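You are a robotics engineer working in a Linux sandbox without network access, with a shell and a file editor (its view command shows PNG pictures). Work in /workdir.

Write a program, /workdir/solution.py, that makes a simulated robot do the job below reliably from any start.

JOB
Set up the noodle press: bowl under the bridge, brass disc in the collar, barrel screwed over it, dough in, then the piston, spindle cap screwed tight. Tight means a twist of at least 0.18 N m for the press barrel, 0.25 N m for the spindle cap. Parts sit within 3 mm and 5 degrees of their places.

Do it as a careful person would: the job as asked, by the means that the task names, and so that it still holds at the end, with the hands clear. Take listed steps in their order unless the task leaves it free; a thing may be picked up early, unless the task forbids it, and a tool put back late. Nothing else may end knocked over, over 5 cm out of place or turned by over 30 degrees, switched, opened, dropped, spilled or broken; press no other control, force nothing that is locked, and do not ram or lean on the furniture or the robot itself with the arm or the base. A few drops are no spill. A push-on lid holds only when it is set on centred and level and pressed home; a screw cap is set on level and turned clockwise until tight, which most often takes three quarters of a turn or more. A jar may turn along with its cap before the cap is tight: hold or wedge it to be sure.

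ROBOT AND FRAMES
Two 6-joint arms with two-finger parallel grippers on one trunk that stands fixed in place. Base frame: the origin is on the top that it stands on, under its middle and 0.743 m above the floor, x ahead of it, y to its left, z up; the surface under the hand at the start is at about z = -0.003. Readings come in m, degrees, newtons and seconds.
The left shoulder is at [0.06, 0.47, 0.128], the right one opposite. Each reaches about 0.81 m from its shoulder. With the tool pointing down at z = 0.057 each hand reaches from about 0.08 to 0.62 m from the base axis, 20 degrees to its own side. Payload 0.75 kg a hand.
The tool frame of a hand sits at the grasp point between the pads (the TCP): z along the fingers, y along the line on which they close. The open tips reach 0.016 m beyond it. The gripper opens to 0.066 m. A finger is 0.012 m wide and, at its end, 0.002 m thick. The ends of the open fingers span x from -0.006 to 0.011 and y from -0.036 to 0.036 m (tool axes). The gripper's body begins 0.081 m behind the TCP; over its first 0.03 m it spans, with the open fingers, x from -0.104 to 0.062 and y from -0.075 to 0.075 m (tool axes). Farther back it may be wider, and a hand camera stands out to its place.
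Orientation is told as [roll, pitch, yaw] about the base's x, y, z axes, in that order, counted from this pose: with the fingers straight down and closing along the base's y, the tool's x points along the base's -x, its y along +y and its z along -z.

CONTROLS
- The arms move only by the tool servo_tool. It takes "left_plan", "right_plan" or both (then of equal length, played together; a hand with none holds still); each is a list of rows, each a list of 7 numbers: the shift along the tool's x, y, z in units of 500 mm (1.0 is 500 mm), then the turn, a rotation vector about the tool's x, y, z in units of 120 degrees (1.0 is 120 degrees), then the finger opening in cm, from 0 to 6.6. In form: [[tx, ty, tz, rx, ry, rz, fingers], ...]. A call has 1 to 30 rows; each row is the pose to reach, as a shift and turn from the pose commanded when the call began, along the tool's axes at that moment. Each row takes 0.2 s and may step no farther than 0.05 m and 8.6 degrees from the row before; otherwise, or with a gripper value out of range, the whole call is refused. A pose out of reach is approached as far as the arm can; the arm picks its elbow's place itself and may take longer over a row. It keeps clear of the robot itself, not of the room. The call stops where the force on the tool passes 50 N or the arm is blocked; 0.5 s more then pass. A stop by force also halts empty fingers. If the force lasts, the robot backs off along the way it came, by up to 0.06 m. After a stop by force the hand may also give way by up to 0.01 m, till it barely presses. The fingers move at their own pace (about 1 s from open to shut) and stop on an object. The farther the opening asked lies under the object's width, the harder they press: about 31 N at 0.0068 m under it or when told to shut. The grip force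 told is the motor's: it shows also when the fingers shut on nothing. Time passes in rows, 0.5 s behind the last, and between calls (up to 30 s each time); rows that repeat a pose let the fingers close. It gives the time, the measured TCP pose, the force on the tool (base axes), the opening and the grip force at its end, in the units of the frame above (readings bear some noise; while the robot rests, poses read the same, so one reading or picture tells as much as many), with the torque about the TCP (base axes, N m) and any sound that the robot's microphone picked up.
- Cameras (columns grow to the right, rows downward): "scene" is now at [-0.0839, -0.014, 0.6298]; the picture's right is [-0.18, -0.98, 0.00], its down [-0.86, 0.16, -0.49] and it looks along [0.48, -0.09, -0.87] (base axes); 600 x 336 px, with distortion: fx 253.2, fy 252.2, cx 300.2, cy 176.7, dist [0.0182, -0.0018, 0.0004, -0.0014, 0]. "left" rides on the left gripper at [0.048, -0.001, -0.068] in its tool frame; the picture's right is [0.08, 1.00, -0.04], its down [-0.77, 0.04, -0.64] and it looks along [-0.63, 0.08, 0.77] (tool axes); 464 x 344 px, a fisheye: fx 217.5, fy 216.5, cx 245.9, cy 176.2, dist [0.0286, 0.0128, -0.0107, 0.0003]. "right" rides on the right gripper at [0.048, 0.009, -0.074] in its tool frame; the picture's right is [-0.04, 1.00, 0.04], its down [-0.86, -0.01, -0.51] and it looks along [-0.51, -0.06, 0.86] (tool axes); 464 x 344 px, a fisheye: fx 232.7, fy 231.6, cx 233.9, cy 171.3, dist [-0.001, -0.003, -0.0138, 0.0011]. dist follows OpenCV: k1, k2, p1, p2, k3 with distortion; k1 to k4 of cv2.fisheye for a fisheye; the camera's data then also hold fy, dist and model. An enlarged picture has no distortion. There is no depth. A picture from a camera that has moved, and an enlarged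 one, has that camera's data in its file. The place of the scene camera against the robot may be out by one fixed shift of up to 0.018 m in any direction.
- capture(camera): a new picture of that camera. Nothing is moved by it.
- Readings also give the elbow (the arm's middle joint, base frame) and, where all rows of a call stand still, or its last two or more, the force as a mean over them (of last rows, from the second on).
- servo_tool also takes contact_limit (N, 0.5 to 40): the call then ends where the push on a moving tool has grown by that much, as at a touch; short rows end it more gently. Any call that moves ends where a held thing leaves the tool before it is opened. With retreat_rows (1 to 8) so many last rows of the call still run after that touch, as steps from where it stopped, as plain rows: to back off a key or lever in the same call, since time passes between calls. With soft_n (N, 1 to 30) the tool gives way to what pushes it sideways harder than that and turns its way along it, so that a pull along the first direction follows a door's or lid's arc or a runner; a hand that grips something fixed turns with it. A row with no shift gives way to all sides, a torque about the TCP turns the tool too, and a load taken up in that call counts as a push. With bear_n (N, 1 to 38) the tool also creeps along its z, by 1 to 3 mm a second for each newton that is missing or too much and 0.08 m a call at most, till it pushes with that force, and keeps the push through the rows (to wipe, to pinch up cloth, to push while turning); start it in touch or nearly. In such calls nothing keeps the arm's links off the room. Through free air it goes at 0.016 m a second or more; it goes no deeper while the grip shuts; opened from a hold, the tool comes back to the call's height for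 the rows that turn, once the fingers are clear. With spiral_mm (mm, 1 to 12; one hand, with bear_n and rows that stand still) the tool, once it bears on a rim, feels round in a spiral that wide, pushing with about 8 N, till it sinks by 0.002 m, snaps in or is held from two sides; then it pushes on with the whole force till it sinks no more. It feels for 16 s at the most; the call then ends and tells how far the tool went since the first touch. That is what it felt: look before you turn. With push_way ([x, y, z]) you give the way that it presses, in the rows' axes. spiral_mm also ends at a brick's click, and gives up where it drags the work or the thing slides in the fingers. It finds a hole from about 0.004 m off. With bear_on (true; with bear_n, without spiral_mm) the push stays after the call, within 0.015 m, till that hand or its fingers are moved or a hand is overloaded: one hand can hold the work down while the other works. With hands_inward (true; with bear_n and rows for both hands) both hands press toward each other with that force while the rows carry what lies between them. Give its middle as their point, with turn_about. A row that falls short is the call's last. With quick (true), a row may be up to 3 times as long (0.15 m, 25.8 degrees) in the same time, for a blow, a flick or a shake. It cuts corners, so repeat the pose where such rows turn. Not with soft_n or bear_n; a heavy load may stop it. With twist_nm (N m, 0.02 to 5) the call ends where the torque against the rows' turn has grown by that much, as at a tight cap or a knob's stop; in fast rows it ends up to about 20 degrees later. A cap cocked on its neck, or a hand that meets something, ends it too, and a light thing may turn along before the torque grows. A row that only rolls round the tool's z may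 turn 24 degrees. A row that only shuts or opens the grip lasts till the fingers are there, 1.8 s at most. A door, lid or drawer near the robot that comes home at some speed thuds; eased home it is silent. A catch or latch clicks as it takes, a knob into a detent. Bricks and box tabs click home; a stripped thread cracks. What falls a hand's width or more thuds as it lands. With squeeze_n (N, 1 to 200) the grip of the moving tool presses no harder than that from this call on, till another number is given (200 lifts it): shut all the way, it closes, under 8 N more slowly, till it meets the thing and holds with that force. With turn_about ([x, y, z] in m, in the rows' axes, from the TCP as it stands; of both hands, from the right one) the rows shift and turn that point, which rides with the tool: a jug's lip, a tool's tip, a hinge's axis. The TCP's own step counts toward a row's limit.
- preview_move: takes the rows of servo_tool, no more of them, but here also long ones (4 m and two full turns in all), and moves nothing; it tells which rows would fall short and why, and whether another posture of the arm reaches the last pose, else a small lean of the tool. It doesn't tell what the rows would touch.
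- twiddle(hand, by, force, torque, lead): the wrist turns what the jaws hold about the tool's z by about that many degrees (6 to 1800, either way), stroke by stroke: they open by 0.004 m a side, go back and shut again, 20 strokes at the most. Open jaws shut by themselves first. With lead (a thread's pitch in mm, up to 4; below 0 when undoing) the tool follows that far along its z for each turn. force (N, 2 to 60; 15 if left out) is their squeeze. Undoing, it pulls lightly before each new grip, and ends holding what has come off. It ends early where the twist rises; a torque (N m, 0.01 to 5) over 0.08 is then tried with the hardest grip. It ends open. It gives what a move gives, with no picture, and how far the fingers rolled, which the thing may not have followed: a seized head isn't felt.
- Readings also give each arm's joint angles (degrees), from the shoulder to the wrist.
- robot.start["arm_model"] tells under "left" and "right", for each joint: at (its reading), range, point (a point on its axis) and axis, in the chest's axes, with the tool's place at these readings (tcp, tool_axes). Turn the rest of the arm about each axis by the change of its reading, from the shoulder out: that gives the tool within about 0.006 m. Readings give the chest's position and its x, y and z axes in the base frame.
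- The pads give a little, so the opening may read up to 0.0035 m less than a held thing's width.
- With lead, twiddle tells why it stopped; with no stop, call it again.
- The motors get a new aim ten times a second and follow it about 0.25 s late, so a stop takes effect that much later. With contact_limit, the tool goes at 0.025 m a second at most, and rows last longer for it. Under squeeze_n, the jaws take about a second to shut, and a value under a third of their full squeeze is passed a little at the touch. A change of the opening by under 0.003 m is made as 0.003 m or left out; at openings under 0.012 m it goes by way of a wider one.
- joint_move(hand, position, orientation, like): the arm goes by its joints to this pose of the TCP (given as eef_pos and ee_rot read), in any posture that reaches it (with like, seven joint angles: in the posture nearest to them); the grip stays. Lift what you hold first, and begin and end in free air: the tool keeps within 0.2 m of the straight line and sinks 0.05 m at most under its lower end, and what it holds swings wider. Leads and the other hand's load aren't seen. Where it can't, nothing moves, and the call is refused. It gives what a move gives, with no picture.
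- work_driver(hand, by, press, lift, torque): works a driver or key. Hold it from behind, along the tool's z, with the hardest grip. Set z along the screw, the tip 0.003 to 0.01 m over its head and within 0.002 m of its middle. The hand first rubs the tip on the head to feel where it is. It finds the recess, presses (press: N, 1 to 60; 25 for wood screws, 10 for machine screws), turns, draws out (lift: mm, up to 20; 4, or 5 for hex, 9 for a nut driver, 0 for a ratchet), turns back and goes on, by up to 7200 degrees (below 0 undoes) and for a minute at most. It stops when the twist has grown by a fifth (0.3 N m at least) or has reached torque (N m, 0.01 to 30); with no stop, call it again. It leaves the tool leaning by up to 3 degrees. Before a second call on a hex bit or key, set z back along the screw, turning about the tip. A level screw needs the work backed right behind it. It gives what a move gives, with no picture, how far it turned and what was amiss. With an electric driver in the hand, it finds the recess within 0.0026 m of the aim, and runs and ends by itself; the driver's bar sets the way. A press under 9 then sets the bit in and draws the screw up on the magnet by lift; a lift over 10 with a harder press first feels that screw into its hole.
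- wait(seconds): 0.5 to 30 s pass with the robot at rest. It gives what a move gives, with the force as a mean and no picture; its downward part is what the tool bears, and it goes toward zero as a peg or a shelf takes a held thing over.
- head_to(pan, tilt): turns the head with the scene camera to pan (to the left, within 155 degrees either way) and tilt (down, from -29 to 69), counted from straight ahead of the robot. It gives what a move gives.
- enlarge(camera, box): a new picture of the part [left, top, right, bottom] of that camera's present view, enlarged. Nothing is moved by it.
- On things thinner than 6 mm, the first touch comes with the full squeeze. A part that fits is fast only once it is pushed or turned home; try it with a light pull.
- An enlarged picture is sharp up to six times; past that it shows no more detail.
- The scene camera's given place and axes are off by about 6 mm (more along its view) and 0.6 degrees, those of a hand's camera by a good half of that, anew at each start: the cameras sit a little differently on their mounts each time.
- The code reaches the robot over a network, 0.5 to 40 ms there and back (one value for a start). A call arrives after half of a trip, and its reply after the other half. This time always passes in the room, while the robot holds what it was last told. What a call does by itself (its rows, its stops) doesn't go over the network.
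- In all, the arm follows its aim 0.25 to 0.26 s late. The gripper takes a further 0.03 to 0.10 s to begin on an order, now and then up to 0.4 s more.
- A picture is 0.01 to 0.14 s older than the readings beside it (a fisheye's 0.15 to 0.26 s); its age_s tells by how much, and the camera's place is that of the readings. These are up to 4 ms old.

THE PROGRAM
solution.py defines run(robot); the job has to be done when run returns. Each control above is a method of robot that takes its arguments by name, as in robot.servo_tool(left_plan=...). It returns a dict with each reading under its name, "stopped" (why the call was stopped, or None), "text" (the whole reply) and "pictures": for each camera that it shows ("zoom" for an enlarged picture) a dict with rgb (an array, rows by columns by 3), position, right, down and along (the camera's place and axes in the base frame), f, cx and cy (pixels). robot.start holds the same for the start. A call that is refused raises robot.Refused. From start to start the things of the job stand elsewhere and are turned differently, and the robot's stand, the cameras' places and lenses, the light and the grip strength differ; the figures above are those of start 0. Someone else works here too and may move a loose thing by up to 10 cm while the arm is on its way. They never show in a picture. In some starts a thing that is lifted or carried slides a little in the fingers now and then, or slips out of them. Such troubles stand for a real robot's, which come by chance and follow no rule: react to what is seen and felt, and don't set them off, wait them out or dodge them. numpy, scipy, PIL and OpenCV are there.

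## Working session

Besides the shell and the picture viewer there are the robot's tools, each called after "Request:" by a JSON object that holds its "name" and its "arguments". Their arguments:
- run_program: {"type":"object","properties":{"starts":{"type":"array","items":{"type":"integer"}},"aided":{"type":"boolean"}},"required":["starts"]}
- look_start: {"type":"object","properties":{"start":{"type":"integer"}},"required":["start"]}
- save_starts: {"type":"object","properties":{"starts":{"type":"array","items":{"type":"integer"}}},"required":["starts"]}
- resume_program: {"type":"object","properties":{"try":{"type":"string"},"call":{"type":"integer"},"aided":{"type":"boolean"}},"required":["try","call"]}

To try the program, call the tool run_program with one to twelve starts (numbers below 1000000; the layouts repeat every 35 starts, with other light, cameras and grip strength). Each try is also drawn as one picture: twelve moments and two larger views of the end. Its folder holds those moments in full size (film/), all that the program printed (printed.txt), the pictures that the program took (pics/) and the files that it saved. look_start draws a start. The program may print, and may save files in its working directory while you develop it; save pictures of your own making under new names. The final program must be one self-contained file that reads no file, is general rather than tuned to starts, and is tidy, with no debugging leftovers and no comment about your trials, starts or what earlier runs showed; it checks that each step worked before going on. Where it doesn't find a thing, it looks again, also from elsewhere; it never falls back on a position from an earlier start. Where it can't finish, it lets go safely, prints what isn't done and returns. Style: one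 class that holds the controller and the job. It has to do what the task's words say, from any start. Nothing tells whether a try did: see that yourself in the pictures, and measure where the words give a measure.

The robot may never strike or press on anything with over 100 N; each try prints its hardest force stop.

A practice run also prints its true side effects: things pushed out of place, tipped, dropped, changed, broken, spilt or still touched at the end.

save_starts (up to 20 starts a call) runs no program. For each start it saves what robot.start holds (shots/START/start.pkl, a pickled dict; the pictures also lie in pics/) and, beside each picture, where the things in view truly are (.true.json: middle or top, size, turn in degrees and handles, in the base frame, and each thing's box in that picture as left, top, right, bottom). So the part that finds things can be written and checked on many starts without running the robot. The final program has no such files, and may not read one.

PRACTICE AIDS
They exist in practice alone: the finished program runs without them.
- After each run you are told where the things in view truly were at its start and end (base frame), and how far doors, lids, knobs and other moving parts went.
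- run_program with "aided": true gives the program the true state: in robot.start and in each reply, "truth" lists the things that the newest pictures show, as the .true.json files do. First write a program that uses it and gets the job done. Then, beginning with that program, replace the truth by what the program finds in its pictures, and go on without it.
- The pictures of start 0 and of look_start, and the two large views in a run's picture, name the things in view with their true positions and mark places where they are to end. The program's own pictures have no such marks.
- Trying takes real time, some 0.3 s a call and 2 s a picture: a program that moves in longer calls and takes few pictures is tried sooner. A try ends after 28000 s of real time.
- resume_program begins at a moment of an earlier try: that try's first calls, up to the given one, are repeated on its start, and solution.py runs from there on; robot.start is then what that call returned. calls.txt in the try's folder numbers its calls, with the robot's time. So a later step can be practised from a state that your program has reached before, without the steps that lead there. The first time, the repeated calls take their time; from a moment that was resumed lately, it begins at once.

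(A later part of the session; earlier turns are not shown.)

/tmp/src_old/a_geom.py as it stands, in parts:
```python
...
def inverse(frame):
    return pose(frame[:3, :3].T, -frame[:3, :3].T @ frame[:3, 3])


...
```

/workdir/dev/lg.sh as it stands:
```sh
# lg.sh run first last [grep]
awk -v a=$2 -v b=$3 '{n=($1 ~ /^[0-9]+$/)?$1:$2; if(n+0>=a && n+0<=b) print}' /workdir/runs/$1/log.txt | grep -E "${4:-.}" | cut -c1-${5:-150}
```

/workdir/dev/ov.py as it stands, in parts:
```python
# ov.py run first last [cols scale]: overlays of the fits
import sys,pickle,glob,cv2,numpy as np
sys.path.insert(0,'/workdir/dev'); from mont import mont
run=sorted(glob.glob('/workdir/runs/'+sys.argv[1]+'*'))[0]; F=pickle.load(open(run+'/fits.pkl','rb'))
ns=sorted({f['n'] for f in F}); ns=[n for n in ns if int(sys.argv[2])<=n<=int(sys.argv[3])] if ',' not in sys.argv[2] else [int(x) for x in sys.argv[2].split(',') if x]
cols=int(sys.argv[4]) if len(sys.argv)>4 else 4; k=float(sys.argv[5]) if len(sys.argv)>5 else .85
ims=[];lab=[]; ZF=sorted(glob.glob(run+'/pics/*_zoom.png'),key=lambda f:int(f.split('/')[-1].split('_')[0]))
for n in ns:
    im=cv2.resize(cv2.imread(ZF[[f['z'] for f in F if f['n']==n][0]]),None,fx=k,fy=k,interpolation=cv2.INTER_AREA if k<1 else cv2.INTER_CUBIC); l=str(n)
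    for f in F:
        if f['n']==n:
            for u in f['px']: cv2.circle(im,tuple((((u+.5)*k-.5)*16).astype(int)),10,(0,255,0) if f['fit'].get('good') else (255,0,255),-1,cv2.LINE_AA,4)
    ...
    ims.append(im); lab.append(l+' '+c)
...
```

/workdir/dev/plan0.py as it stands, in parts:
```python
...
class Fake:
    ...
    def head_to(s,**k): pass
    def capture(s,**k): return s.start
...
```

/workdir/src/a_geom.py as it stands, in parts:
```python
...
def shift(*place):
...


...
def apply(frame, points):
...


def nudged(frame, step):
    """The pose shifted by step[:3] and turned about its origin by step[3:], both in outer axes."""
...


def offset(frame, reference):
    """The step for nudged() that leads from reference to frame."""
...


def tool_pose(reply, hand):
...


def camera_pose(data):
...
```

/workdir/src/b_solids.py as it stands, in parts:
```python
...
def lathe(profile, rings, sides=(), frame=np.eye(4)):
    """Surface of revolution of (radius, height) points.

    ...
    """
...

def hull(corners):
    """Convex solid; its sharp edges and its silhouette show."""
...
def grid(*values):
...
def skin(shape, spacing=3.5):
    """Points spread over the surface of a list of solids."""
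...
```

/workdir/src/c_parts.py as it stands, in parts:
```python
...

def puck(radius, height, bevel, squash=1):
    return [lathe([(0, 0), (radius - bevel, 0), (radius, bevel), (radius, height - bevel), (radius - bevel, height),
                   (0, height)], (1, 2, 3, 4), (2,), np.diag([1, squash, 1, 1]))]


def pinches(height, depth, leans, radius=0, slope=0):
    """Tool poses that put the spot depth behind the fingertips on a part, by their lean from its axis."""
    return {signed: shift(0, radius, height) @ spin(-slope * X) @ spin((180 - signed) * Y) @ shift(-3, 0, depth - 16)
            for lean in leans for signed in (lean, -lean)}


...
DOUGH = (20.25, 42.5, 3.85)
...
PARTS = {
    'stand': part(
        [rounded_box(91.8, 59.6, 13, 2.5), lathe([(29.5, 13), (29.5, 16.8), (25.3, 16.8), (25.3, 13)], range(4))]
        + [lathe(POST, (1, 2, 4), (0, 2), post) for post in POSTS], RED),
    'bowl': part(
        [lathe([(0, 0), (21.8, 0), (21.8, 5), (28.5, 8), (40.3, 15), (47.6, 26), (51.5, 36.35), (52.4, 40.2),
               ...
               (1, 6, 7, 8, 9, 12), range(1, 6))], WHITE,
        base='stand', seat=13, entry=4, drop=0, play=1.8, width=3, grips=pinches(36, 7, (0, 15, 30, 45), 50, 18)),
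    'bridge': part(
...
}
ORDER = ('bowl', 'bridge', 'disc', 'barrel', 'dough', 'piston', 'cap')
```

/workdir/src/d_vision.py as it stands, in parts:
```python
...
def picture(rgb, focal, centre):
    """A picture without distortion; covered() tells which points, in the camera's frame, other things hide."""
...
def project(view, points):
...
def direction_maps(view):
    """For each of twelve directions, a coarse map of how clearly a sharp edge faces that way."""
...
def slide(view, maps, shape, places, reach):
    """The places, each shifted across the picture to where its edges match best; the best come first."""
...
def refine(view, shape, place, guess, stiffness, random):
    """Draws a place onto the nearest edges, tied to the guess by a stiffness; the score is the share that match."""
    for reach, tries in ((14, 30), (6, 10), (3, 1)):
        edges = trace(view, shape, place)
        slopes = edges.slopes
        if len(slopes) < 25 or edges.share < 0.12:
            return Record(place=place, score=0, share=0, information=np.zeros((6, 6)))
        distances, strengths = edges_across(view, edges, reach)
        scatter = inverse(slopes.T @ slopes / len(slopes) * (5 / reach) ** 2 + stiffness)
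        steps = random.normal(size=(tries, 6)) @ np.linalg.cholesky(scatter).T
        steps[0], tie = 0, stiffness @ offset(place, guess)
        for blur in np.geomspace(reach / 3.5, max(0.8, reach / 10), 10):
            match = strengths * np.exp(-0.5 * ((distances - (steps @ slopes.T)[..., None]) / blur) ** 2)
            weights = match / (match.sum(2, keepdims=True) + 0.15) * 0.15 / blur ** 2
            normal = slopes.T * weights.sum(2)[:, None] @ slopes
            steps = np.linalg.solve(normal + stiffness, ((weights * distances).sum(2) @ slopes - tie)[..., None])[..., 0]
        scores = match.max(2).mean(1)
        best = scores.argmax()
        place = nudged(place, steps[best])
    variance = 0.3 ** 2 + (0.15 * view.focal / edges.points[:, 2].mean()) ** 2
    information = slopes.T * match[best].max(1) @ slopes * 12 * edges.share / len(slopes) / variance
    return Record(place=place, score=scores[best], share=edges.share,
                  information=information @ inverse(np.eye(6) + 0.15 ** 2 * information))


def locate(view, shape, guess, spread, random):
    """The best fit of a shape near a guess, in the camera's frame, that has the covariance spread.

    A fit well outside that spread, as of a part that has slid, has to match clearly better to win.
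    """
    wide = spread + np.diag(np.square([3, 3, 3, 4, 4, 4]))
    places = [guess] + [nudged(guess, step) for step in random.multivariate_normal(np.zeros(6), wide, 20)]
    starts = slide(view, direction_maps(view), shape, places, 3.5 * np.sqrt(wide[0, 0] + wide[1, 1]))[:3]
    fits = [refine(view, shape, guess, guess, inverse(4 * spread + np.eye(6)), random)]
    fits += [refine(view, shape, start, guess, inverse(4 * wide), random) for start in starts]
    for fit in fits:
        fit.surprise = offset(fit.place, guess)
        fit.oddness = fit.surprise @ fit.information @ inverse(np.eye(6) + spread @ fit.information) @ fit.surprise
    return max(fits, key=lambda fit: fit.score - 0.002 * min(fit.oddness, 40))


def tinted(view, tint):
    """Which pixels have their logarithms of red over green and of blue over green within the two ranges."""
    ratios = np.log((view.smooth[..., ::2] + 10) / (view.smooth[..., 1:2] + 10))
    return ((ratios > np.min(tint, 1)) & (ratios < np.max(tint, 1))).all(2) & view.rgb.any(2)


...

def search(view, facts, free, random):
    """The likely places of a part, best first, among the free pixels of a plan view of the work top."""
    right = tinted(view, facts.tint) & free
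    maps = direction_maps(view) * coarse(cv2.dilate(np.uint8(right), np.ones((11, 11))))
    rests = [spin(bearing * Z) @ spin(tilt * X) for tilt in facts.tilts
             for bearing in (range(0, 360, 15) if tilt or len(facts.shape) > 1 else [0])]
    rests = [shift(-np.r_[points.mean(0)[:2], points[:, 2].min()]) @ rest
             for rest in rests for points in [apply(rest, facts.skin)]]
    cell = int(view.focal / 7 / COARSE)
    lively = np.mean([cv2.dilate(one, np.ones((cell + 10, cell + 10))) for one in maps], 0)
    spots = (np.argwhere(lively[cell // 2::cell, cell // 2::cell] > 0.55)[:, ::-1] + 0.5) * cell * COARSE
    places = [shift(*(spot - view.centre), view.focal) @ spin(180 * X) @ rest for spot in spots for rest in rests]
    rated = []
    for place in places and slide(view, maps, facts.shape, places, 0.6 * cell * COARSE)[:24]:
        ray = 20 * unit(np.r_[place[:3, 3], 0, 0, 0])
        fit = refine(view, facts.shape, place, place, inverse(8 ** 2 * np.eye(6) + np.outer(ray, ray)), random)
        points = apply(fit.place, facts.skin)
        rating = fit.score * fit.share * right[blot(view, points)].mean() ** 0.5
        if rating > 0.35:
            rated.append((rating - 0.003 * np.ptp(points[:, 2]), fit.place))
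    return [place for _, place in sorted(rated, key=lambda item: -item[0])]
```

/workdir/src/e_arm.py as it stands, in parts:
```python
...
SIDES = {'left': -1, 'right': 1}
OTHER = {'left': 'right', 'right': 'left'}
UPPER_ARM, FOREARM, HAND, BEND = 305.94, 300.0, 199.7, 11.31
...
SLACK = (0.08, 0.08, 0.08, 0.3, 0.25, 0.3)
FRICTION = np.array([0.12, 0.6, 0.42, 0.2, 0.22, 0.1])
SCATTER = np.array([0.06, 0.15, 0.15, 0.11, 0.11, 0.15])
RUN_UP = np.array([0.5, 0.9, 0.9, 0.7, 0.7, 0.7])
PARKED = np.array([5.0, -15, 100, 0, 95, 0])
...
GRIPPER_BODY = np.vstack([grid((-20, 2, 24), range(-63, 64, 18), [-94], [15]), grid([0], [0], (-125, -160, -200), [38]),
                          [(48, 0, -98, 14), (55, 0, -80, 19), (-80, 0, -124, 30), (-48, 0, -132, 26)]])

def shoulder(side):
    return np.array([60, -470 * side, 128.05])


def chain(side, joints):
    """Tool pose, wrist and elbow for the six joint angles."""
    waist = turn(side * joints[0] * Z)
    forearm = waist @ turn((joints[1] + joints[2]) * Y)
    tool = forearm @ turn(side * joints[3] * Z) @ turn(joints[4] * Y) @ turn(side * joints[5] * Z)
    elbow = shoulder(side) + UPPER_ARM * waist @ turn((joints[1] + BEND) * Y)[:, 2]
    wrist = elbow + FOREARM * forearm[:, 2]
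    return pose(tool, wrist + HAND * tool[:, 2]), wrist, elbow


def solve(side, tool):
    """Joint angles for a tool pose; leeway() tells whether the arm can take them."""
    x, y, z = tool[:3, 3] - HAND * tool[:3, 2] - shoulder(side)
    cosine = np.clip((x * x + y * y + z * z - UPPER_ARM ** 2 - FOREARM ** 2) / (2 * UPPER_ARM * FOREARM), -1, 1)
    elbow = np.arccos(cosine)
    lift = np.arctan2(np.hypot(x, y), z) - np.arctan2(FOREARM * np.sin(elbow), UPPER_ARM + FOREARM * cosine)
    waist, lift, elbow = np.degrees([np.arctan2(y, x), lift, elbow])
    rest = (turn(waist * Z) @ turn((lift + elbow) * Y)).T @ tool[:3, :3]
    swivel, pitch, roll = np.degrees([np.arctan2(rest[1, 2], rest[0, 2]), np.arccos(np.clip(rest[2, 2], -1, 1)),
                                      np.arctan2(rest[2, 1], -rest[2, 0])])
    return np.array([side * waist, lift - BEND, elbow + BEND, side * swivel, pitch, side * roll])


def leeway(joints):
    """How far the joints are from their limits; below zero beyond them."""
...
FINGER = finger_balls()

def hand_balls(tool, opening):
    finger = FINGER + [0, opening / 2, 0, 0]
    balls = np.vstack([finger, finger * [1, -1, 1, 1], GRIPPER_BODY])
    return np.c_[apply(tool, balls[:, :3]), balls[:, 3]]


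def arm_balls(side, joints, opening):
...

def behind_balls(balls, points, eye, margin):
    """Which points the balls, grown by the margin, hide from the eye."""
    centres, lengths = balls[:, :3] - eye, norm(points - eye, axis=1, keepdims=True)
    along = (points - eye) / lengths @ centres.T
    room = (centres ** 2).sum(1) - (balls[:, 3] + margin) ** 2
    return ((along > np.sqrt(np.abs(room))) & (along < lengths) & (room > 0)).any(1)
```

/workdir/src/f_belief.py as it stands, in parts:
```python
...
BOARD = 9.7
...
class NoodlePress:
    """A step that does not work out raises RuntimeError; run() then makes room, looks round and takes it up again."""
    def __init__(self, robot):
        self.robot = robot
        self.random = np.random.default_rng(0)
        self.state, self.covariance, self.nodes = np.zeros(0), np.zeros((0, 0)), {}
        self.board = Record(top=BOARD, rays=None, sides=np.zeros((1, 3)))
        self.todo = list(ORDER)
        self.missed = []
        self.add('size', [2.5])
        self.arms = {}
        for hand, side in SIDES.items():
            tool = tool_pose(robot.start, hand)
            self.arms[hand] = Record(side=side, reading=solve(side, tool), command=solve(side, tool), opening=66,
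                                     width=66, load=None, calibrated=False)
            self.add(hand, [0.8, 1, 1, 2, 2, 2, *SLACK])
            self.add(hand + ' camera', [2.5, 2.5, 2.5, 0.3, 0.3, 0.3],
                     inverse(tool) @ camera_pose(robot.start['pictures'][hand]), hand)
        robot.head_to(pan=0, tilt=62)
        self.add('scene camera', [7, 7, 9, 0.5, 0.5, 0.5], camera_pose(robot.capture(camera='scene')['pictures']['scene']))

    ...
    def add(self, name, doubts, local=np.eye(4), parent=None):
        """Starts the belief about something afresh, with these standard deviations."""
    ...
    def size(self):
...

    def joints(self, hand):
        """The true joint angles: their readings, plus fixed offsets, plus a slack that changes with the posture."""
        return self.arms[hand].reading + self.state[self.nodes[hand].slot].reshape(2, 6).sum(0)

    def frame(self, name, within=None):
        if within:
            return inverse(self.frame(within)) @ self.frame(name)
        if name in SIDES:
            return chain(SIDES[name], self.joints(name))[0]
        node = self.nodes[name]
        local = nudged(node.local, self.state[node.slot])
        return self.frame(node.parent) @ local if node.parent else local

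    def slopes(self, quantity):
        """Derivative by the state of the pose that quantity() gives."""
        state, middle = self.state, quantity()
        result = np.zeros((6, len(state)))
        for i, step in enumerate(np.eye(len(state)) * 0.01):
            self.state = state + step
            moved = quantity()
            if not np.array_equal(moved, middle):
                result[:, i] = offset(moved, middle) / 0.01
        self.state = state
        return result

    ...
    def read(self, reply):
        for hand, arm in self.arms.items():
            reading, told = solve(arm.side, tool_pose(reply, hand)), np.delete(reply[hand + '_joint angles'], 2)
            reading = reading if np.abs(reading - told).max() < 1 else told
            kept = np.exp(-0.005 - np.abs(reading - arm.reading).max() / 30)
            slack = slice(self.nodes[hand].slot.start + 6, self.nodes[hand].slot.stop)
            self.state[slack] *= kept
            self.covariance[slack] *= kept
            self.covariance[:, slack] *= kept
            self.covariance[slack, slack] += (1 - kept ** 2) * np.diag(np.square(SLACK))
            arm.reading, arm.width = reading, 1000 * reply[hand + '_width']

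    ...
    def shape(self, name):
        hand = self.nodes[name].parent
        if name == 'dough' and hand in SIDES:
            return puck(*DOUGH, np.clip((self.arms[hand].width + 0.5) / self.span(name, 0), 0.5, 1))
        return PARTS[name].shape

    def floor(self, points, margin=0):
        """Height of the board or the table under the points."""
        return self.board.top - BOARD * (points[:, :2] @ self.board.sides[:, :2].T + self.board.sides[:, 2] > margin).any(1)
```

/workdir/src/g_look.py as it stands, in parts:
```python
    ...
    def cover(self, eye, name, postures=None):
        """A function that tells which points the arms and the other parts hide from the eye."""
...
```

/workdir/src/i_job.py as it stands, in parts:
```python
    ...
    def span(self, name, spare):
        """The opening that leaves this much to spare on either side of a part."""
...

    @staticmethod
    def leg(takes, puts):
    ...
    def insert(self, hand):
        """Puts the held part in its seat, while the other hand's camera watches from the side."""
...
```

```bash
cd /workdir && cat > /tmp/g.py <<'E'
import sys,glob,pickle
exec(''.join(open(f).read() for f in sorted(glob.glob('/workdir/src/*.py')))+open('dev/tail.py').read())
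f=lambda v:' '.join(f'{x:5.2f}' for x in v)
for r in(1,8):
  O=pickle.load(open(f'runs/021_start{r}/fine.pkl','rb'))
  for h in SIDES:
    for k in('fast','slow','creep','dith','dith2','dith3'):
        o=[x for x in O if x[0]==h and x[1]==k]; e=np.array([x[3]-x[2] for x in o]); c=np.array([offset(chain(SIDES[h],x[3])[0],chain(SIDES[h],x[2])[0]) for x in o])
        print(r,h[0],f'{k:5}',f(e.mean(0)),'|',f(e.std(0)),'|',f(c.std(0)[:3]))
E
python3 /tmp/g.py
```

```text
1 l fast  -0.44 -0.44  0.06 -0.14 -0.01 -0.38 |  0.13  0.22  0.51  0.13  0.31  0.14 |  0.93  1.13  1.53
1 l slow  -0.44 -0.68 -0.03 -0.13  0.09 -0.28 |  0.11  0.15  0.27  0.10  0.20  0.12 |  0.74  0.61  0.94
1 l creep -0.43 -0.67 -0.04 -0.06  0.08 -0.37 |  0.06  0.19  0.28  0.11  0.22  0.11 |  0.53  0.59  0.97
1 l dith  -0.34  0.23  0.19 -0.02  0.19 -0.25 |  0.06  0.20  0.23  0.07  0.14  0.14 |  0.59  0.59  1.72
1 l dith2 -0.40  0.17  0.07  0.05  0.22 -0.21 |  0.06  0.15  0.27  0.06  0.16  0.10 |  0.48  0.53  2.24
1 l dith3 -0.36  0.18  0.20 -0.01  0.18 -0.21 |  0.06  0.14  0.18  0.07  0.20  0.08 |  0.59  0.51  1.27
1 r fast  -0.38 -0.48 -0.12 -0.06 -0.18 -0.09 |  0.14  0.15  0.32  0.15  0.23  0.17 |  0.89  0.90  1.20
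1 r slow  -0.41 -0.56 -0.09 -0.01 -0.26 -0.08 |  0.05  0.15  0.19  0.09  0.15  0.12 |  0.53  0.42  0.77
1 r creep -0.34 -0.57  0.02 -0.01 -0.21  0.00 |  0.05  0.09  0.17  0.11  0.13  0.12 |  0.40  0.66  0.92
1 r dith  -0.18  0.31  0.26  0.10 -0.08  0.03 |  0.05  0.09  0.16  0.08  0.16  0.15 |  0.53  0.51  1.09
1 r dith2 -0.21  0.30  0.20  0.11 -0.13  0.00 |  0.09  0.09  0.16  0.06  0.16  0.10 |  0.80  0.69  0.55
1 r dith3 -0.19  0.28  0.25  0.08 -0.11  0.07 |  0.06  0.12  0.20  0.10  0.17  0.15 |  0.67  0.64  1.30
8 l fast  -0.51 -0.41 -0.30 -0.09 -0.09 -0.32 |  0.12  0.25  0.52  0.14  0.32  0.12 |  0.83  1.09  1.48
8 l slow  -0.48 -0.70 -0.17 -0.16 -0.16 -0.19 |  0.10  0.16  0.21  0.10  0.18  0.13 |  0.72  0.39  0.87
8 l creep -0.53 -0.66 -0.11  0.05 -0.11 -0.28 |  0.06  0.13  0.18  0.06  0.19  0.13 |  0.50  0.50  1.08
8 l dith  -0.37  0.22  0.02  0.11  0.07 -0.18 |  0.06  0.16  0.19  0.09  0.19  0.15 |  0.50  0.52  1.72
8 l dith2 -0.35  0.07  0.01  0.11  0.08 -0.13 |  0.08  0.13  0.18  0.07  0.17  0.11 |  0.50  0.47  1.26
8 l dith3 -0.35  0.27  0.02  0.08  0.08 -0.20 |  0.06  0.14  0.16  0.06  0.12  0.12 |  0.56  0.61  1.26
8 r fast  -0.25 -0.44 -0.16 -0.20 -0.03 -0.24 |  0.12  0.26  0.48  0.13  0.27  0.12 |  0.83  1.45  1.18
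8 r slow  -0.32 -0.69 -0.29 -0.10 -0.04 -0.21 |  0.05  0.18  0.30  0.12  0.20  0.16 |  0.36  0.78  0.95
8 r creep -0.29 -0.70 -0.22 -0.23 -0.10 -0.15 |  0.07  0.09  0.17  0.17  0.11  0.14 |  0.47  0.58  0.67
8 r dith  -0.18  0.26  0.05 -0.00  0.12 -0.19 |  0.05  0.13  0.11  0.12  0.11  0.12 |  0.51  0.46  1.23
8 r dith2 -0.16  0.24  0.06  0.05  0.10 -0.21 |  0.06  0.10  0.16  0.05  0.11  0.11 |  0.52  0.54  0.69
8 r dith3 -0.18  0.20 -0.03 -0.02  0.17 -0.22 |  0.05  0.09  0.16  0.08  0.12  0.13 |  0.43  0.68  1.04
```

```bash
cd /workdir && cp -r src /tmp/src19 && cat > dev/rep.py <<'E'
# replay of recorded fits: narrow against wide
import sys,glob,pickle
exec(''.join(open(f).read() for f in sorted(glob.glob(sys.argv[1]+'/*.py')))+open('dev/tail.py').read())
for run in sys.argv[2:]:
  F=pickle.load(open(f'runs/{run}/fits.pkl','rb')); ZF=sorted(glob.glob(f'runs/{run}/pics/*_zoom.png'),key=lambda f:int(f.split('/')[-1].split('_')[0]))
  for f in F:
    if f['fit']['oddness']<12 or f['n']>660 or f['name']=='steel disc': continue
    s=NoodlePress.__new__(NoodlePress); vars(s).update(pickle.loads(f['snap']))
    view=picture(cv2.imread(ZF[f['z']])[...,::-1].copy(),f['focal'],f['centre']); eye=s.frame(f['camera']+' camera'); cov=s.cover(eye[:3,3],f['name']); view.covered=lambda p:cov(apply(eye,p*s.size()))
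    n=refine(view,s.shape(f['name']),f['guess'],f['guess'],inverse(4*f['spread']+np.eye(6)),np.random.default_rng(0)); u=offset(n.place,f['guess'])
    odd=u@n.information@inverse(np.eye(6)+f['spread']@n.information)@u; d=norm(offset(n.place,f['fit']['place']))
    if d>2: print(run[-2:],f['n'],f['camera'],f['name'],f['parent'],f"narrow {n.score:.2f} odd {odd:.0f} | chosen {f['fit']['score']:.2f} sh {f['fit']['share']:.2f} odd {f['fit']['oddness']:.0f} d {d:.0f}")
E
python3 dev/rep.py /tmp/src19 019_start1 019_start8 019_start35
```

```text
t1 21 left stand None narrow 0.29 odd 6 | chosen 0.74 sh 1.00 odd 14 d 16
t1 26 left stand None narrow 0.23 odd 28 | chosen 0.80 sh 1.00 odd 15 d 10
t1 39 right stand None narrow 0.21 odd 5 | chosen 0.76 sh 0.99 odd 29 d 49
t1 42 right stand None narrow 0.15 odd 17 | chosen 0.56 sh 0.83 odd 30 d 55
t1 44 right stand None narrow 0.29 odd 2 | chosen 0.81 sh 0.91 odd 65 d 21
t1 46 scene stand None narrow 0.35 odd 30 | chosen 0.74 sh 1.00 odd 13 d 13
t1 280 left disc None narrow 0.63 odd 2 | chosen 0.78 sh 1.00 odd 427 d 11
t1 284 scene disc None narrow 0.54 odd 7 | chosen 0.67 sh 1.00 odd 48 d 8
t1 298 left disc None narrow 0.68 odd 26 | chosen 0.69 sh 1.00 odd 33 d 4
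t1 319 scene disc None narrow 0.45 odd 5 | chosen 0.57 sh 1.00 odd 33 d 17
t1 326 left disc None narrow 0.20 odd 7 | chosen 0.58 sh 1.00 odd 109 d 31
t1 331 left disc None narrow 0.55 odd 13 | chosen 0.55 sh 1.00 odd 17 d 12
t1 346 scene disc None narrow 0.51 odd 8 | chosen 0.58 sh 1.00 odd 32 d 17
t1 353 left disc None narrow 0.37 odd 6 | chosen 0.62 sh 1.00 odd 136 d 26
t1 358 left disc None narrow 0.27 odd 10 | chosen 0.60 sh 1.00 odd 39 d 14
t1 389 left disc None narrow 0.60 odd 3 | chosen 0.69 sh 1.00 odd 511 d 13
t1 393 scene disc None narrow 0.31 odd 10 | chosen 0.70 sh 0.87 odd 145 d 15
t1 400 left disc None narrow 0.66 odd 20 | chosen 0.70 sh 1.00 odd 25 d 19
t1 404 left disc None narrow 0.62 odd 11 | chosen 0.62 sh 1.00 odd 12 d 16
t1 425 left disc None narrow 0.57 odd 10 | chosen 0.72 sh 1.00 odd 35 d 30
t1 430 left disc None narrow 0.57 odd 11 | chosen 0.81 sh 0.90 odd 114 d 13
t1 585 right dough left narrow 0.57 odd 1 | chosen 0.80 sh 0.30 odd 14 d 14
t1 587 left dough left narrow 0.40 odd 13 | chosen 0.45 sh 0.82 odd 56 d 9
t1 588 right dough left narrow 0.54 odd 3 | chosen 0.72 sh 0.35 odd 25 d 10
t1 600 right dough None narrow 0.18 odd 3 | chosen 0.35 sh 0.88 odd 91 d 16
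t1 644 right piston None narrow 0.11 odd 2 | chosen 0.62 sh 1.00 odd 103 d 19
t1 645 left piston None narrow 0.05 odd 0 | chosen 0.50 sh 0.82 odd 978 d 23
t1 649 scene piston None narrow 0.09 odd 14 | chosen 0.51 sh 0.78 odd 657 d 27
t8 21 left stand None narrow 0.09 odd 18 | chosen 0.69 sh 0.98 odd 20 d 33
t8 126 scene bridge None narrow 0.14 odd 6 | chosen 0.71 sh 1.00 odd 216 d 44
t8 261 scene barrel None narrow 0.11 odd 11 | chosen 0.23 sh 1.00 odd 213 d 31
t8 294 scene barrel None narrow 0.04 odd 5 | chosen 0.20 sh 1.00 odd 112 d 52
t8 308 left cap None narrow 0.35 odd 72 | chosen 0.62 sh 0.55 odd 12 d 4
t8 414 left barrel bridge narrow 0.19 odd 5 | chosen 0.84 sh 0.96 odd 24 d 10
t8 415 right bridge stand narrow 0.14 odd 22 | chosen 0.16 sh 0.45 odd 281 d 14
t8 415 right barrel bridge narrow 0.72 odd 57 | chosen 0.76 sh 0.57 odd 67 d 6
t8 417 right bridge stand narrow 0.19 odd 17 | chosen 0.25 sh 0.41 odd 289 d 12
t8 419 right bridge stand narrow 0.17 odd 2 | chosen 0.33 sh 0.42 odd 112 d 19
t8 421 right bridge stand narrow 0.12 odd 8 | chosen 0.20 sh 0.44 odd 233 d 19
35 67 left stand None narrow 0.55 odd 4 | chosen 0.64 sh 0.76 odd 13 d 2
35 108 scene bridge None narrow 0.17 odd 3 | chosen 0.70 sh 1.00 odd 170 d 35
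```

```bash
cd /workdir && cat > dev/tint.py <<'E'
# tint shares of recorded good fits
import sys,glob,pickle,collections
exec(''.join(open(f).read() for f in sorted(glob.glob(sys.argv[1]+'/*.py')))+open('dev/tail.py').read())
R=collections.defaultdict(list)
for run in sys.argv[2:]:
  F=pickle.load(open(f'runs/{run}/fits.pkl','rb')); ZF=sorted(glob.glob(f'runs/{run}/pics/*_zoom.png'),key=lambda f:int(f.split('/')[-1].split('_')[0]))
  for f in F:
    if f['fit']['score']<.45 or (f['camera']=='scene' and f['n']>30 and f['fit']['oddness']<12): continue
    s=NoodlePress.__new__(NoodlePress); vars(s).update(pickle.loads(f['snap']))
    view=picture(cv2.imread(ZF[f['z']])[...,::-1].copy(),f['focal'],f['centre']); eye=s.frame(f['camera']+' camera'); cov=s.cover(eye[:3,3],f['name'])
    p=apply(f['fit']['place'],PARTS[f['name']].skin[::3]); p=p[~cov(apply(eye,p*s.size()))]; u=project(view,p).astype(int); u=u[((u>=0)&(u<view.rgb.shape[1::-1])).all(1)]
    if len(u): c=view.smooth[u[:,1],u[:,0]]; R[f['name']].append((tinted(view,PARTS[f['name']].tint)[u[:,1],u[:,0]].mean(),run.split('start')[1]+':'+str(f['n'])+f['camera'][0],np.median(np.log((c[:,::2]+10)/(c[:,1:2]+10)),0)))
for k,v in R.items():
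    v.sort(key=lambda x:x[0]); m=np.array([x[2] for x in v]); print(k,len(v),'median',round(v[len(v)//2][0],2),'range',m.min(0),m.max(0),'worst',*[f'{a:.2f}@{b}{c}' for a,b,c in v[:5]])
E
python3 dev/tint.py /tmp/src19 019_start1 019_start8 019_start35; sh dev/lg.sh 019_start1 580 605 "look|seated|grip" 130; sh dev/lg.sh 019_start1 636 648 "look|seated|grip" 130
```

```text
stand 79 median 0.86 range [ 0.39 -0.34] [0.94 0.04] worst 0.69@1:239r[ 0.39 -0.22] 0.72@1:97r[ 0.61 -0.22] 0.76@1:193r[ 0.59 -0.23] 0.77@35:64l[ 0.73 -0.07] 0.77@35:78r[ 0.67 -0.07]
bridge 97 median 0.99 range [-0.04 -0.15] [0.13 0.06] worst 0.92@8:322l[ 0.09 -0.01] 0.92@35:143l[ 0.02 -0.01] 0.93@35:139l[ 0.03 -0.01] 0.93@8:204r[ 0.13 -0.06] 0.93@8:337l[ 0.09 -0.01]
bowl 62 median 0.89 range [-0.02 -0.14] [0.1  0.07] worst 0.49@8:79l[0.1  0.04] 0.50@8:91l[0.1  0.04] 0.50@35:77l[0.02 0.04] 0.50@8:83l[0.1  0.05] 0.51@8:73l[0.1  0.06]
barrel 68 median 0.99 range [-0.04 -0.67] [0.35 0.02] worst 0.27@8:337l[ 0.35 -0.67] 0.48@8:322l[ 0.31 -0.44] 0.70@8:362l[ 0.18 -0.09] 0.71@8:378l[ 0.14 -0.06] 0.73@8:396l[ 0.13 -0.06]
cap 4 median 0.97 range [ 0.01 -0.13] [ 0.18 -0.05] worst 0.89@1:15s[ 0.01 -0.13] 0.94@35:15s[ 0.13 -0.1 ] 0.97@8:15s[ 0.14 -0.05] 0.99@8:308l[ 0.18 -0.12]
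dough 10 median 0.96 range [-0.01 -0.19] [ 0.07 -0.04] worst 0.90@1:581l[ 0.   -0.16] 0.94@35:16s[ 0.05 -0.07] 0.94@1:588r[ 0.04 -0.19] 0.95@1:16s[-0.01 -0.15] 0.96@1:573l[-0.01 -0.14]
piston 14 median 0.84 range [-0.47 -0.46] [-0.12 -0.22] worst 0.31@1:644r[-0.12 -0.22] 0.70@8:17s[-0.35 -0.3 ] 0.80@35:17s[-0.44 -0.3 ] 0.83@1:645l[-0.4  -0.36] 0.83@1:610l[-0.43 -0.39]
disc 57 median 0.81 range [-0.03 -0.76] [ 0.34 -0.17] worst 0.23@35:30s[-0.03 -0.17] 0.61@1:404l[ 0.14 -0.63] 0.61@8:194r[ 0.34 -0.63] 0.62@1:303l[ 0.11 -0.6 ] 0.62@1:353l[ 0.13 -0.63]
steel disc 3 median 0.15 range [ 0.05 -0.6 ] [0.11 0.04] worst 0.04@1:19s[ 0.11 -0.6 ] 0.15@35:19s[ 0.06 -0.56] 0.82@8:19s[0.05 0.04]
 581 look left dough sc 0.78 sh 0.83 odd 0 [0.5 -0.9 0. -0.1 0.9 -0.6] err [4.8 -2. 3.8] tilt 0.4/0
 583 look left dough BAD 0.37 sh 0.79 odd 11 [-1.2 -2.5 1. 2.7 -0.8 -1.] err [5.5 0. 3.] tilt 0.8/1
 585 look right barrel sc 0.78 sh 1.00 odd 5 [1.1 -1.6 0.5 -0.8 0.2 0.1] err [6.8 0.4 4.2] tilt 0.6/0
 585 look right dough sc 0.80 sh 0.30 odd 14 [0.5 -7.5 8.2 2.4 6.3 9.7] err [3.9 2.4 2.7] tilt 3.8/1
 587 look left barrel sc 0.78 sh 0.79 odd 4 [-0.2 -2.2 -0.8 1. -1.6 1.6] err [6.9 0.2 4.5] tilt 0.4/0
 587 look left dough BAD 0.45 sh 0.82 odd 56 [1.3 2.1 -2.4 -6. 3.1 -4.6] err [5.1 1. 3.7] tilt 0.8/4
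 588 look right barrel sc 0.77 sh 0.88 odd 24 [-1.3 1. 0.7 -0.4 0. 0.3] err [6.9 0.1 4.6] tilt 0.5/0
 588 look right dough sc 0.72 sh 0.35 odd 25 [-0.5 -3.8 8.7 -1.4 3.1 5.8] err [3.9 1.8 2.3] tilt 0.6/4
 596 look right barrel sc 0.80 sh 0.73 odd 1 [-0.5 0.4 -0.1 -0.1 -0.1 0.1] err [6.9 0. 4.7] tilt 0.5/0
 596 look right dough sc 0.68 sh 0.47 odd 9 [2. -1.9 1.3 -0.3 5.2 9.] err [4.8 4.4 2.5] tilt 2.2/4
= 596 seated dough True [-0.8 -3.2 48.4] 1.8
 597 grip left 47.2 -> 40.1 0.1
 599 look right barrel sc 0.80 sh 0.85 odd 0 [0.1 0.2 0.2 -0.2 -0. 0.] err [5.9 -0.2 4.6] tilt 0.5/0
 600 look right dough BAD 0.35 sh 0.88 odd 91 [3.1 13.3 5.4 7.7 -0.6 -0.1] err [4.8 4.4 52.5] tilt 2.2/0
 602 look left dough sc 0.87 sh 0.52 odd 1 [2.5 -0.9 0.3 0.7 -0.2 0.1] err [5.7 0.4 4.] tilt 0.3/0
= 602 seated dough True [-0.5 0.1 -0.2] 0.7
 605 look scene stand sc 0.85 sh 0.31 odd 0 [-0.1 -0.2 0.4 0.1 -0. 0.1] err [6.3 -0.7 4.1] tilt 1.0/0
 640 look right barrel sc 0.79 sh 0.78 odd 0 [-0.1 0.3 -0.2 -0. -0. 0.] err [5.8 -0.7 5.1] tilt 0.5/0
 640 look right piston sc 0.71 sh 0.49 odd 0 [-0. 0. -0.1 -0.1 0. 0.] err [5.3 -0.2 4.6] tilt 0.9/1
= 640 seated piston True [0.2 0.6 16.2] 0.5
 641 grip left 50.5 -> 50.6 0.0
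 643 look right barrel sc 0.83 sh 0.82 odd 1 [0.3 0.1 0.3 -0.2 0. 0.] err [5.9 -0.5 5.1] tilt 0.6/0
 644 look right piston sc 0.62 sh 1.00 odd 103 [0.7 16.2 -10.6 0.6 0.1 -0.1] err [20.3 -11.1 23.3] tilt 0.4/0
= 644 seated piston False [-14.8 11.6 18.8] 0.2
 645 look left barrel sc 0.78 sh 0.78 odd 1 [0.1 -0.6 0.5 0.2 -0. -0.] err [6. -0.5 5.] tilt 0.5/0
 645 look left piston BAD 0.50 sh 0.82 odd 978 [-7.6 -18.3 -8.4 -6.6 -4.6 -2.4] err [20.3 -11.2 23.3] tilt 0.4/0
= 645 seated piston False [-14.8 11.6 18.8] 0.1
 648 look scene stand sc 0.85 sh 0.31 odd 0 [0. 0.1 0.5 -0. 0.4 0.] err [6.1 -0.8 4.5] tilt 1.2/0
```

```bash
cd /workdir && python3 dev/ov.py 019_start1 581,583,587,585,588,596,602, 0 4 0.8; sh dev/lg.sh 019_start1 578 584 "move|grip" 130
```

```text
 578 move left n4 t734.9 [5. -5. -27.] miss [1.6 -1.2 -0.5 -0.1 -0.2 -0.2] F [-3. 4. 1.] Mz -0.02 w 52.9 
 579 grip left 0.0 -> 36.1 3.6
 580 move left n5 t739.3 [-0. -1. 40.] miss [0. -0.3 -4.3 0.4 0.4 0.4] F [3. -4. -3.] Mz -0.03 w 35.7 
 582 move left n12 t742.9 [-199. 39. 156.] miss [-2.2 1.3 1.5 -0.4 -0.5 -0.3] F [4. -7. 1.] Mz -0.03 w 35.7 
 584 move right n19 t747.9 [-43. 413. -88.] miss [2.7 0.2 -4.4 -0.5 -0.7 0.3] F [-5. -5. 0.] Mz 0.21 w 65.7 
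```

View /workdir/view/a.png

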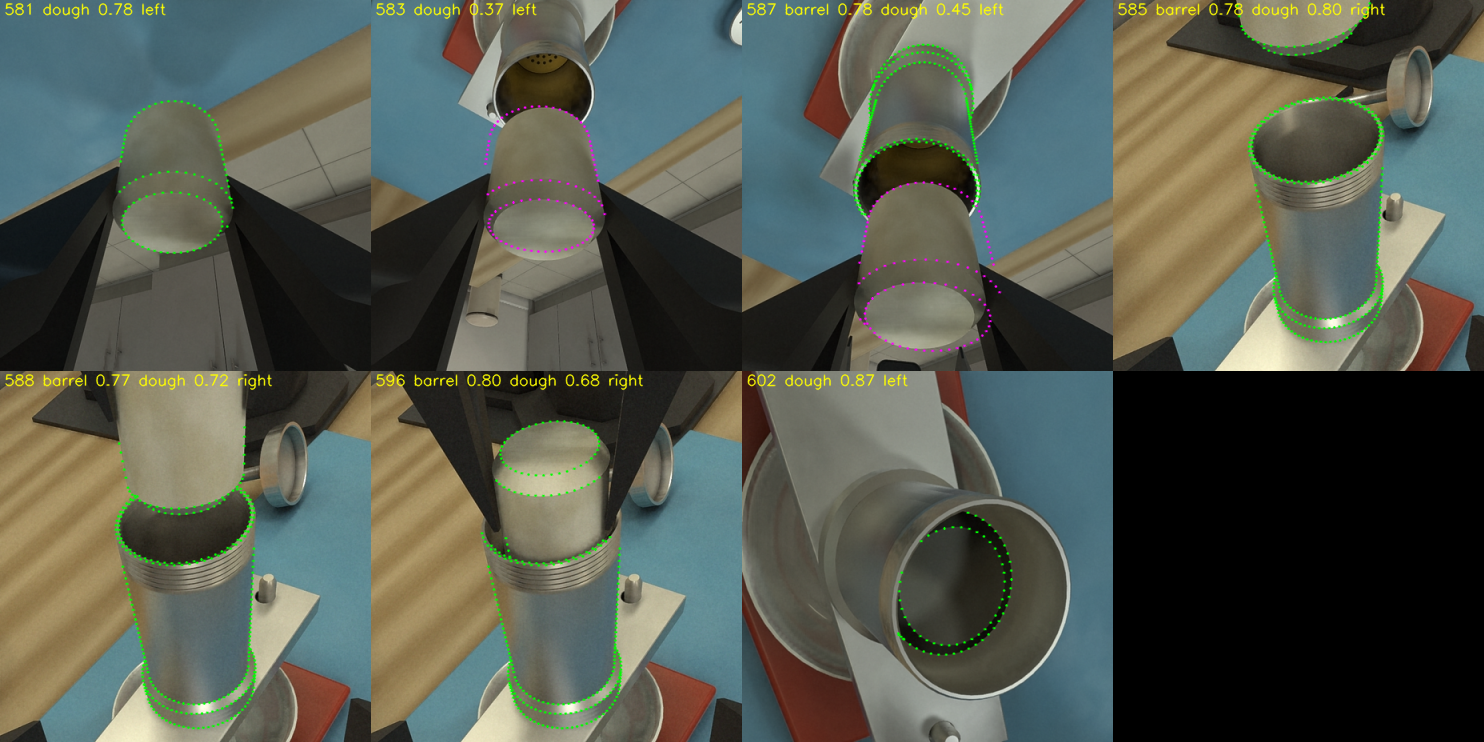

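```bash
cd /workdir && cat > dev/ed.py <<'E'
# tiny edit helper: sub(file, old, new) ; cut(file, start, end, new) replaces from start up to (not including) end
import glob
def _f(k): return glob.glob(f'/workdir/src/{k}_*.py')[0] if len(k)==1 else k
def sub(k,a,b,n=1):
    s=open(_f(k)).read(); assert s.count(a)==n,(k,a,s.count(a)); open(_f(k),'w').write(s.replace(a,b))
def cut(k,a,b,c):
    s=open(_f(k)).read(); assert s.count(a)==1,(k,a,s.count(a)); i=s.index(a); j=s.index(b,i+len(a)) if b else len(s); open(_f(k),'w').write(s[:i]+c+s[j:])
E
cat > /tmp/p1.py <<'E'
import sys; sys.path.insert(0,'/workdir/dev'); from ed import *
# parts
cut('c','def puck(','def pinches','''def puck(radius, height, bevel, frame=np.eye(4)):
    return [lathe([(0, 0), (radius - bevel, 0), (radius, bevel), (radius, height - bevel), (radius - bevel, height),
                   (0, height)], (1, 2, 3, 4), (2,), frame)]


''')
sub('c',"ORDER = (","TOLD_BY_TINT = ('disc', 'dough', 'piston', 'steel disc')\nORDER = (")
sub('c',"seat=13, entry=4, drop=0, play=1.8","seat=13, entry=4, drop=0, play=2")
# vision
sub('d','''    return Record(place=place, score=scores[best], share=edges.share,
                  information=information @ inverse(np.eye(6) + 0.15 ** 2 * information))
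''','''    depth = np.r_[0.004 * place[:3, 3], 0, 0, 0]
    information = information @ inverse(np.eye(6) + (0.15 ** 2 * np.eye(6) + np.outer(depth, depth)) @ information)
    return Record(place=place, score=scores[best], share=edges.share, information=information)
''')
cut('d','def locate(','def tinted','''def locate(view, shape, guess, spread, random):
    """The best fit of a shape near a guess, in the camera's frame, that has the covariance spread."""
    wide = spread + 0.5 * np.eye(6)
    places = [guess] + [nudged(guess, step) for step in random.multivariate_normal(np.zeros(6), wide, 24)]
    starts = slide(view, direction_maps(view), shape, places, 3 * np.sqrt(wide[0, 0] + wide[1, 1]))[:3]
    fits = [refine(view, shape, start, guess, inverse(4 * wide), random) for start in [guess] + starts]
    for fit in fits:
        fit.surprise = offset(fit.place, guess)
        fit.oddness = fit.surprise @ fit.information @ inverse(np.eye(6) + spread @ fit.information) @ fit.surprise
    shown = max(fit.share for fit in fits) + 1e-9
    return max(fits, key=lambda fit: fit.score * (0.6 + 0.4 * fit.share / shown) - 0.002 * fit.oddness)


''')
sub('d','''        if rating > 0.35:
''','''        if rating > least:
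''')
sub('d','def search(view, facts, free, random):','def search(view, facts, free, least, random):')
# arm
cut('e','def shoulder(side)','def chain','')
sub('e','OTHER = {',"SHOULDERS = {hand: shift(60, -470 * side, 128.05) for hand, side in SIDES.items()}\nOTHER = {")
sub('e','SCATTER = np.array([0.06, 0.15, 0.15, 0.11, 0.11, 0.15])\n','')
sub('e','FRICTION = np.array([0.12, 0.6, 0.42, 0.2, 0.22, 0.1])','FRICTION = np.array([0.13, 0.7, 0.35, 0.16, 0.2, 0.1])')
sub('e','RUN_UP = np.array([0.5, 0.9, 0.9, 0.7, 0.7, 0.7])','RUN_UP = np.array([0.45, 0.8, 0.9, 0.7, 0.7, 0.7])')
sub('e','"""Tool pose, wrist and elbow for the six joint angles."""','"""Tool pose, wrist and elbow, as seen from the shoulder, for the six joint angles."""')
sub('e','elbow = shoulder(side) + UPPER_ARM','elbow = UPPER_ARM')
sub('e','"""Joint angles for a tool pose; leeway()','"""Joint angles for a tool pose as seen from the shoulder; leeway()')
sub('e',' - HAND * tool[:3, 2] - shoulder(side)',' - HAND * tool[:3, 2]')
cut('e','def hand_balls','def behind_balls','''def arm_balls(side, base, joints, opening):
    tool, wrist, elbow = chain(side, joints)
    finger = FINGER + [0, opening / 2, 0, 0]
    hand = np.vstack([finger, finger * [1, -1, 1, 1], GRIPPER_BODY])
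    balls = np.vstack([np.c_[apply(tool, hand[:, :3]), hand[:, 3]], np.linspace([*wrist, 32], [*elbow, 42], 8),
                       np.linspace([*elbow, 45], [0, 0, 0, 55], 7)[:3]])
    return np.c_[apply(base, balls[:, :3]), balls[:, 3]]


def fingertips(opening):
    """The ends of the two fingers as they look, in the tool's frame."""
    tip = np.vstack([grid((-1.73, 8.11), (0.1, 1.88), [16]), grid((-7.31, 16.98), (0.1, 10.69), [-18])]) + opening / 2 * Y
    return [hull(tip), hull(tip * [1, -1, 1])]


''')
# belief
cut('f','        self.board = Record(','    @staticmethod','''        self.board = Record(rays=None, sides=np.zeros((1, 3)))
        self.todo = list(ORDER)
        self.missed = []
        self.add('size', [2.5])
        self.add('height', [7])
        self.arms = {}
        for hand, side in SIDES.items():
            tool = tool_pose(robot.start, hand)
            joints = solve(side, inverse(SHOULDERS[hand]) @ tool)
            self.arms[hand] = Record(side=side, reading=joints, command=joints, opening=66, width=66, load=None,
                                     taken_at=None, calibrated=False)
            self.add(hand, [1.3, 0.7, 0.7, 3, 2, 3, *SLACK])
            self.add(hand + ' base', [5, 5, 1.5, 0.5, 0.5, 0.1], SHOULDERS[hand])
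            self.add(hand + ' camera', [2.5, 2.5, 3, 0.4, 0.4, 0.4],
                     inverse(tool) @ camera_pose(robot.start['pictures'][hand]), hand)
        robot.head_to(pan=0, tilt=62)
        self.add('scene camera', [7, 7, 9, 0.5, 0.5, 0.5], camera_pose(robot.capture(camera='scene')['pictures']['scene']))

''')
sub('f','''    def joints(self, hand):''','''    def top(self):
        """Height of the board."""
        return BOARD + self.state[1]

    def joints(self, hand):''')
sub('f','''            return chain(SIDES[name], self.joints(name))[0]''','''            return self.frame(name + ' base') @ chain(SIDES[name], self.joints(name))[0]''')
sub('f','''    def slopes(self''','''    def posture(self, hand, tool):
        return solve(SIDES[hand], inverse(self.frame(hand + ' base')) @ tool)

    def balls(self, hand, joints, opening):
        return arm_balls(SIDES[hand], self.frame(hand + ' base'), joints, opening)

    def slopes(self''')
sub('f','''            reading, told = solve(arm.side, tool_pose(reply, hand)), np.delete(reply[hand + '_joint angles'], 2)
''','''            reading = solve(arm.side, inverse(SHOULDERS[hand]) @ tool_pose(reply, hand))
            told = np.delete(reply[hand + '_joint angles'], 2)
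''')
cut('f',"            return puck(*DOUGH, np.clip","        return PARTS[name].shape","""            squash, across = np.clip(1 - (self.arms[hand].width + 0.5) / self.span(name, 0), 0, 0.5), self.frame(hand, name)[:, 1]
            return puck(*DOUGH, np.eye(4) - squash * np.outer(across, across))
""")
sub('f',"return self.board.top - BOARD","return self.top() - BOARD")
E
python3 /tmp/p1.py && grep -n "board.top\|solve(\|chain(\|shoulder(\|arm_balls(" src/[g-j]*.py | wc -l
```

```text
26
```

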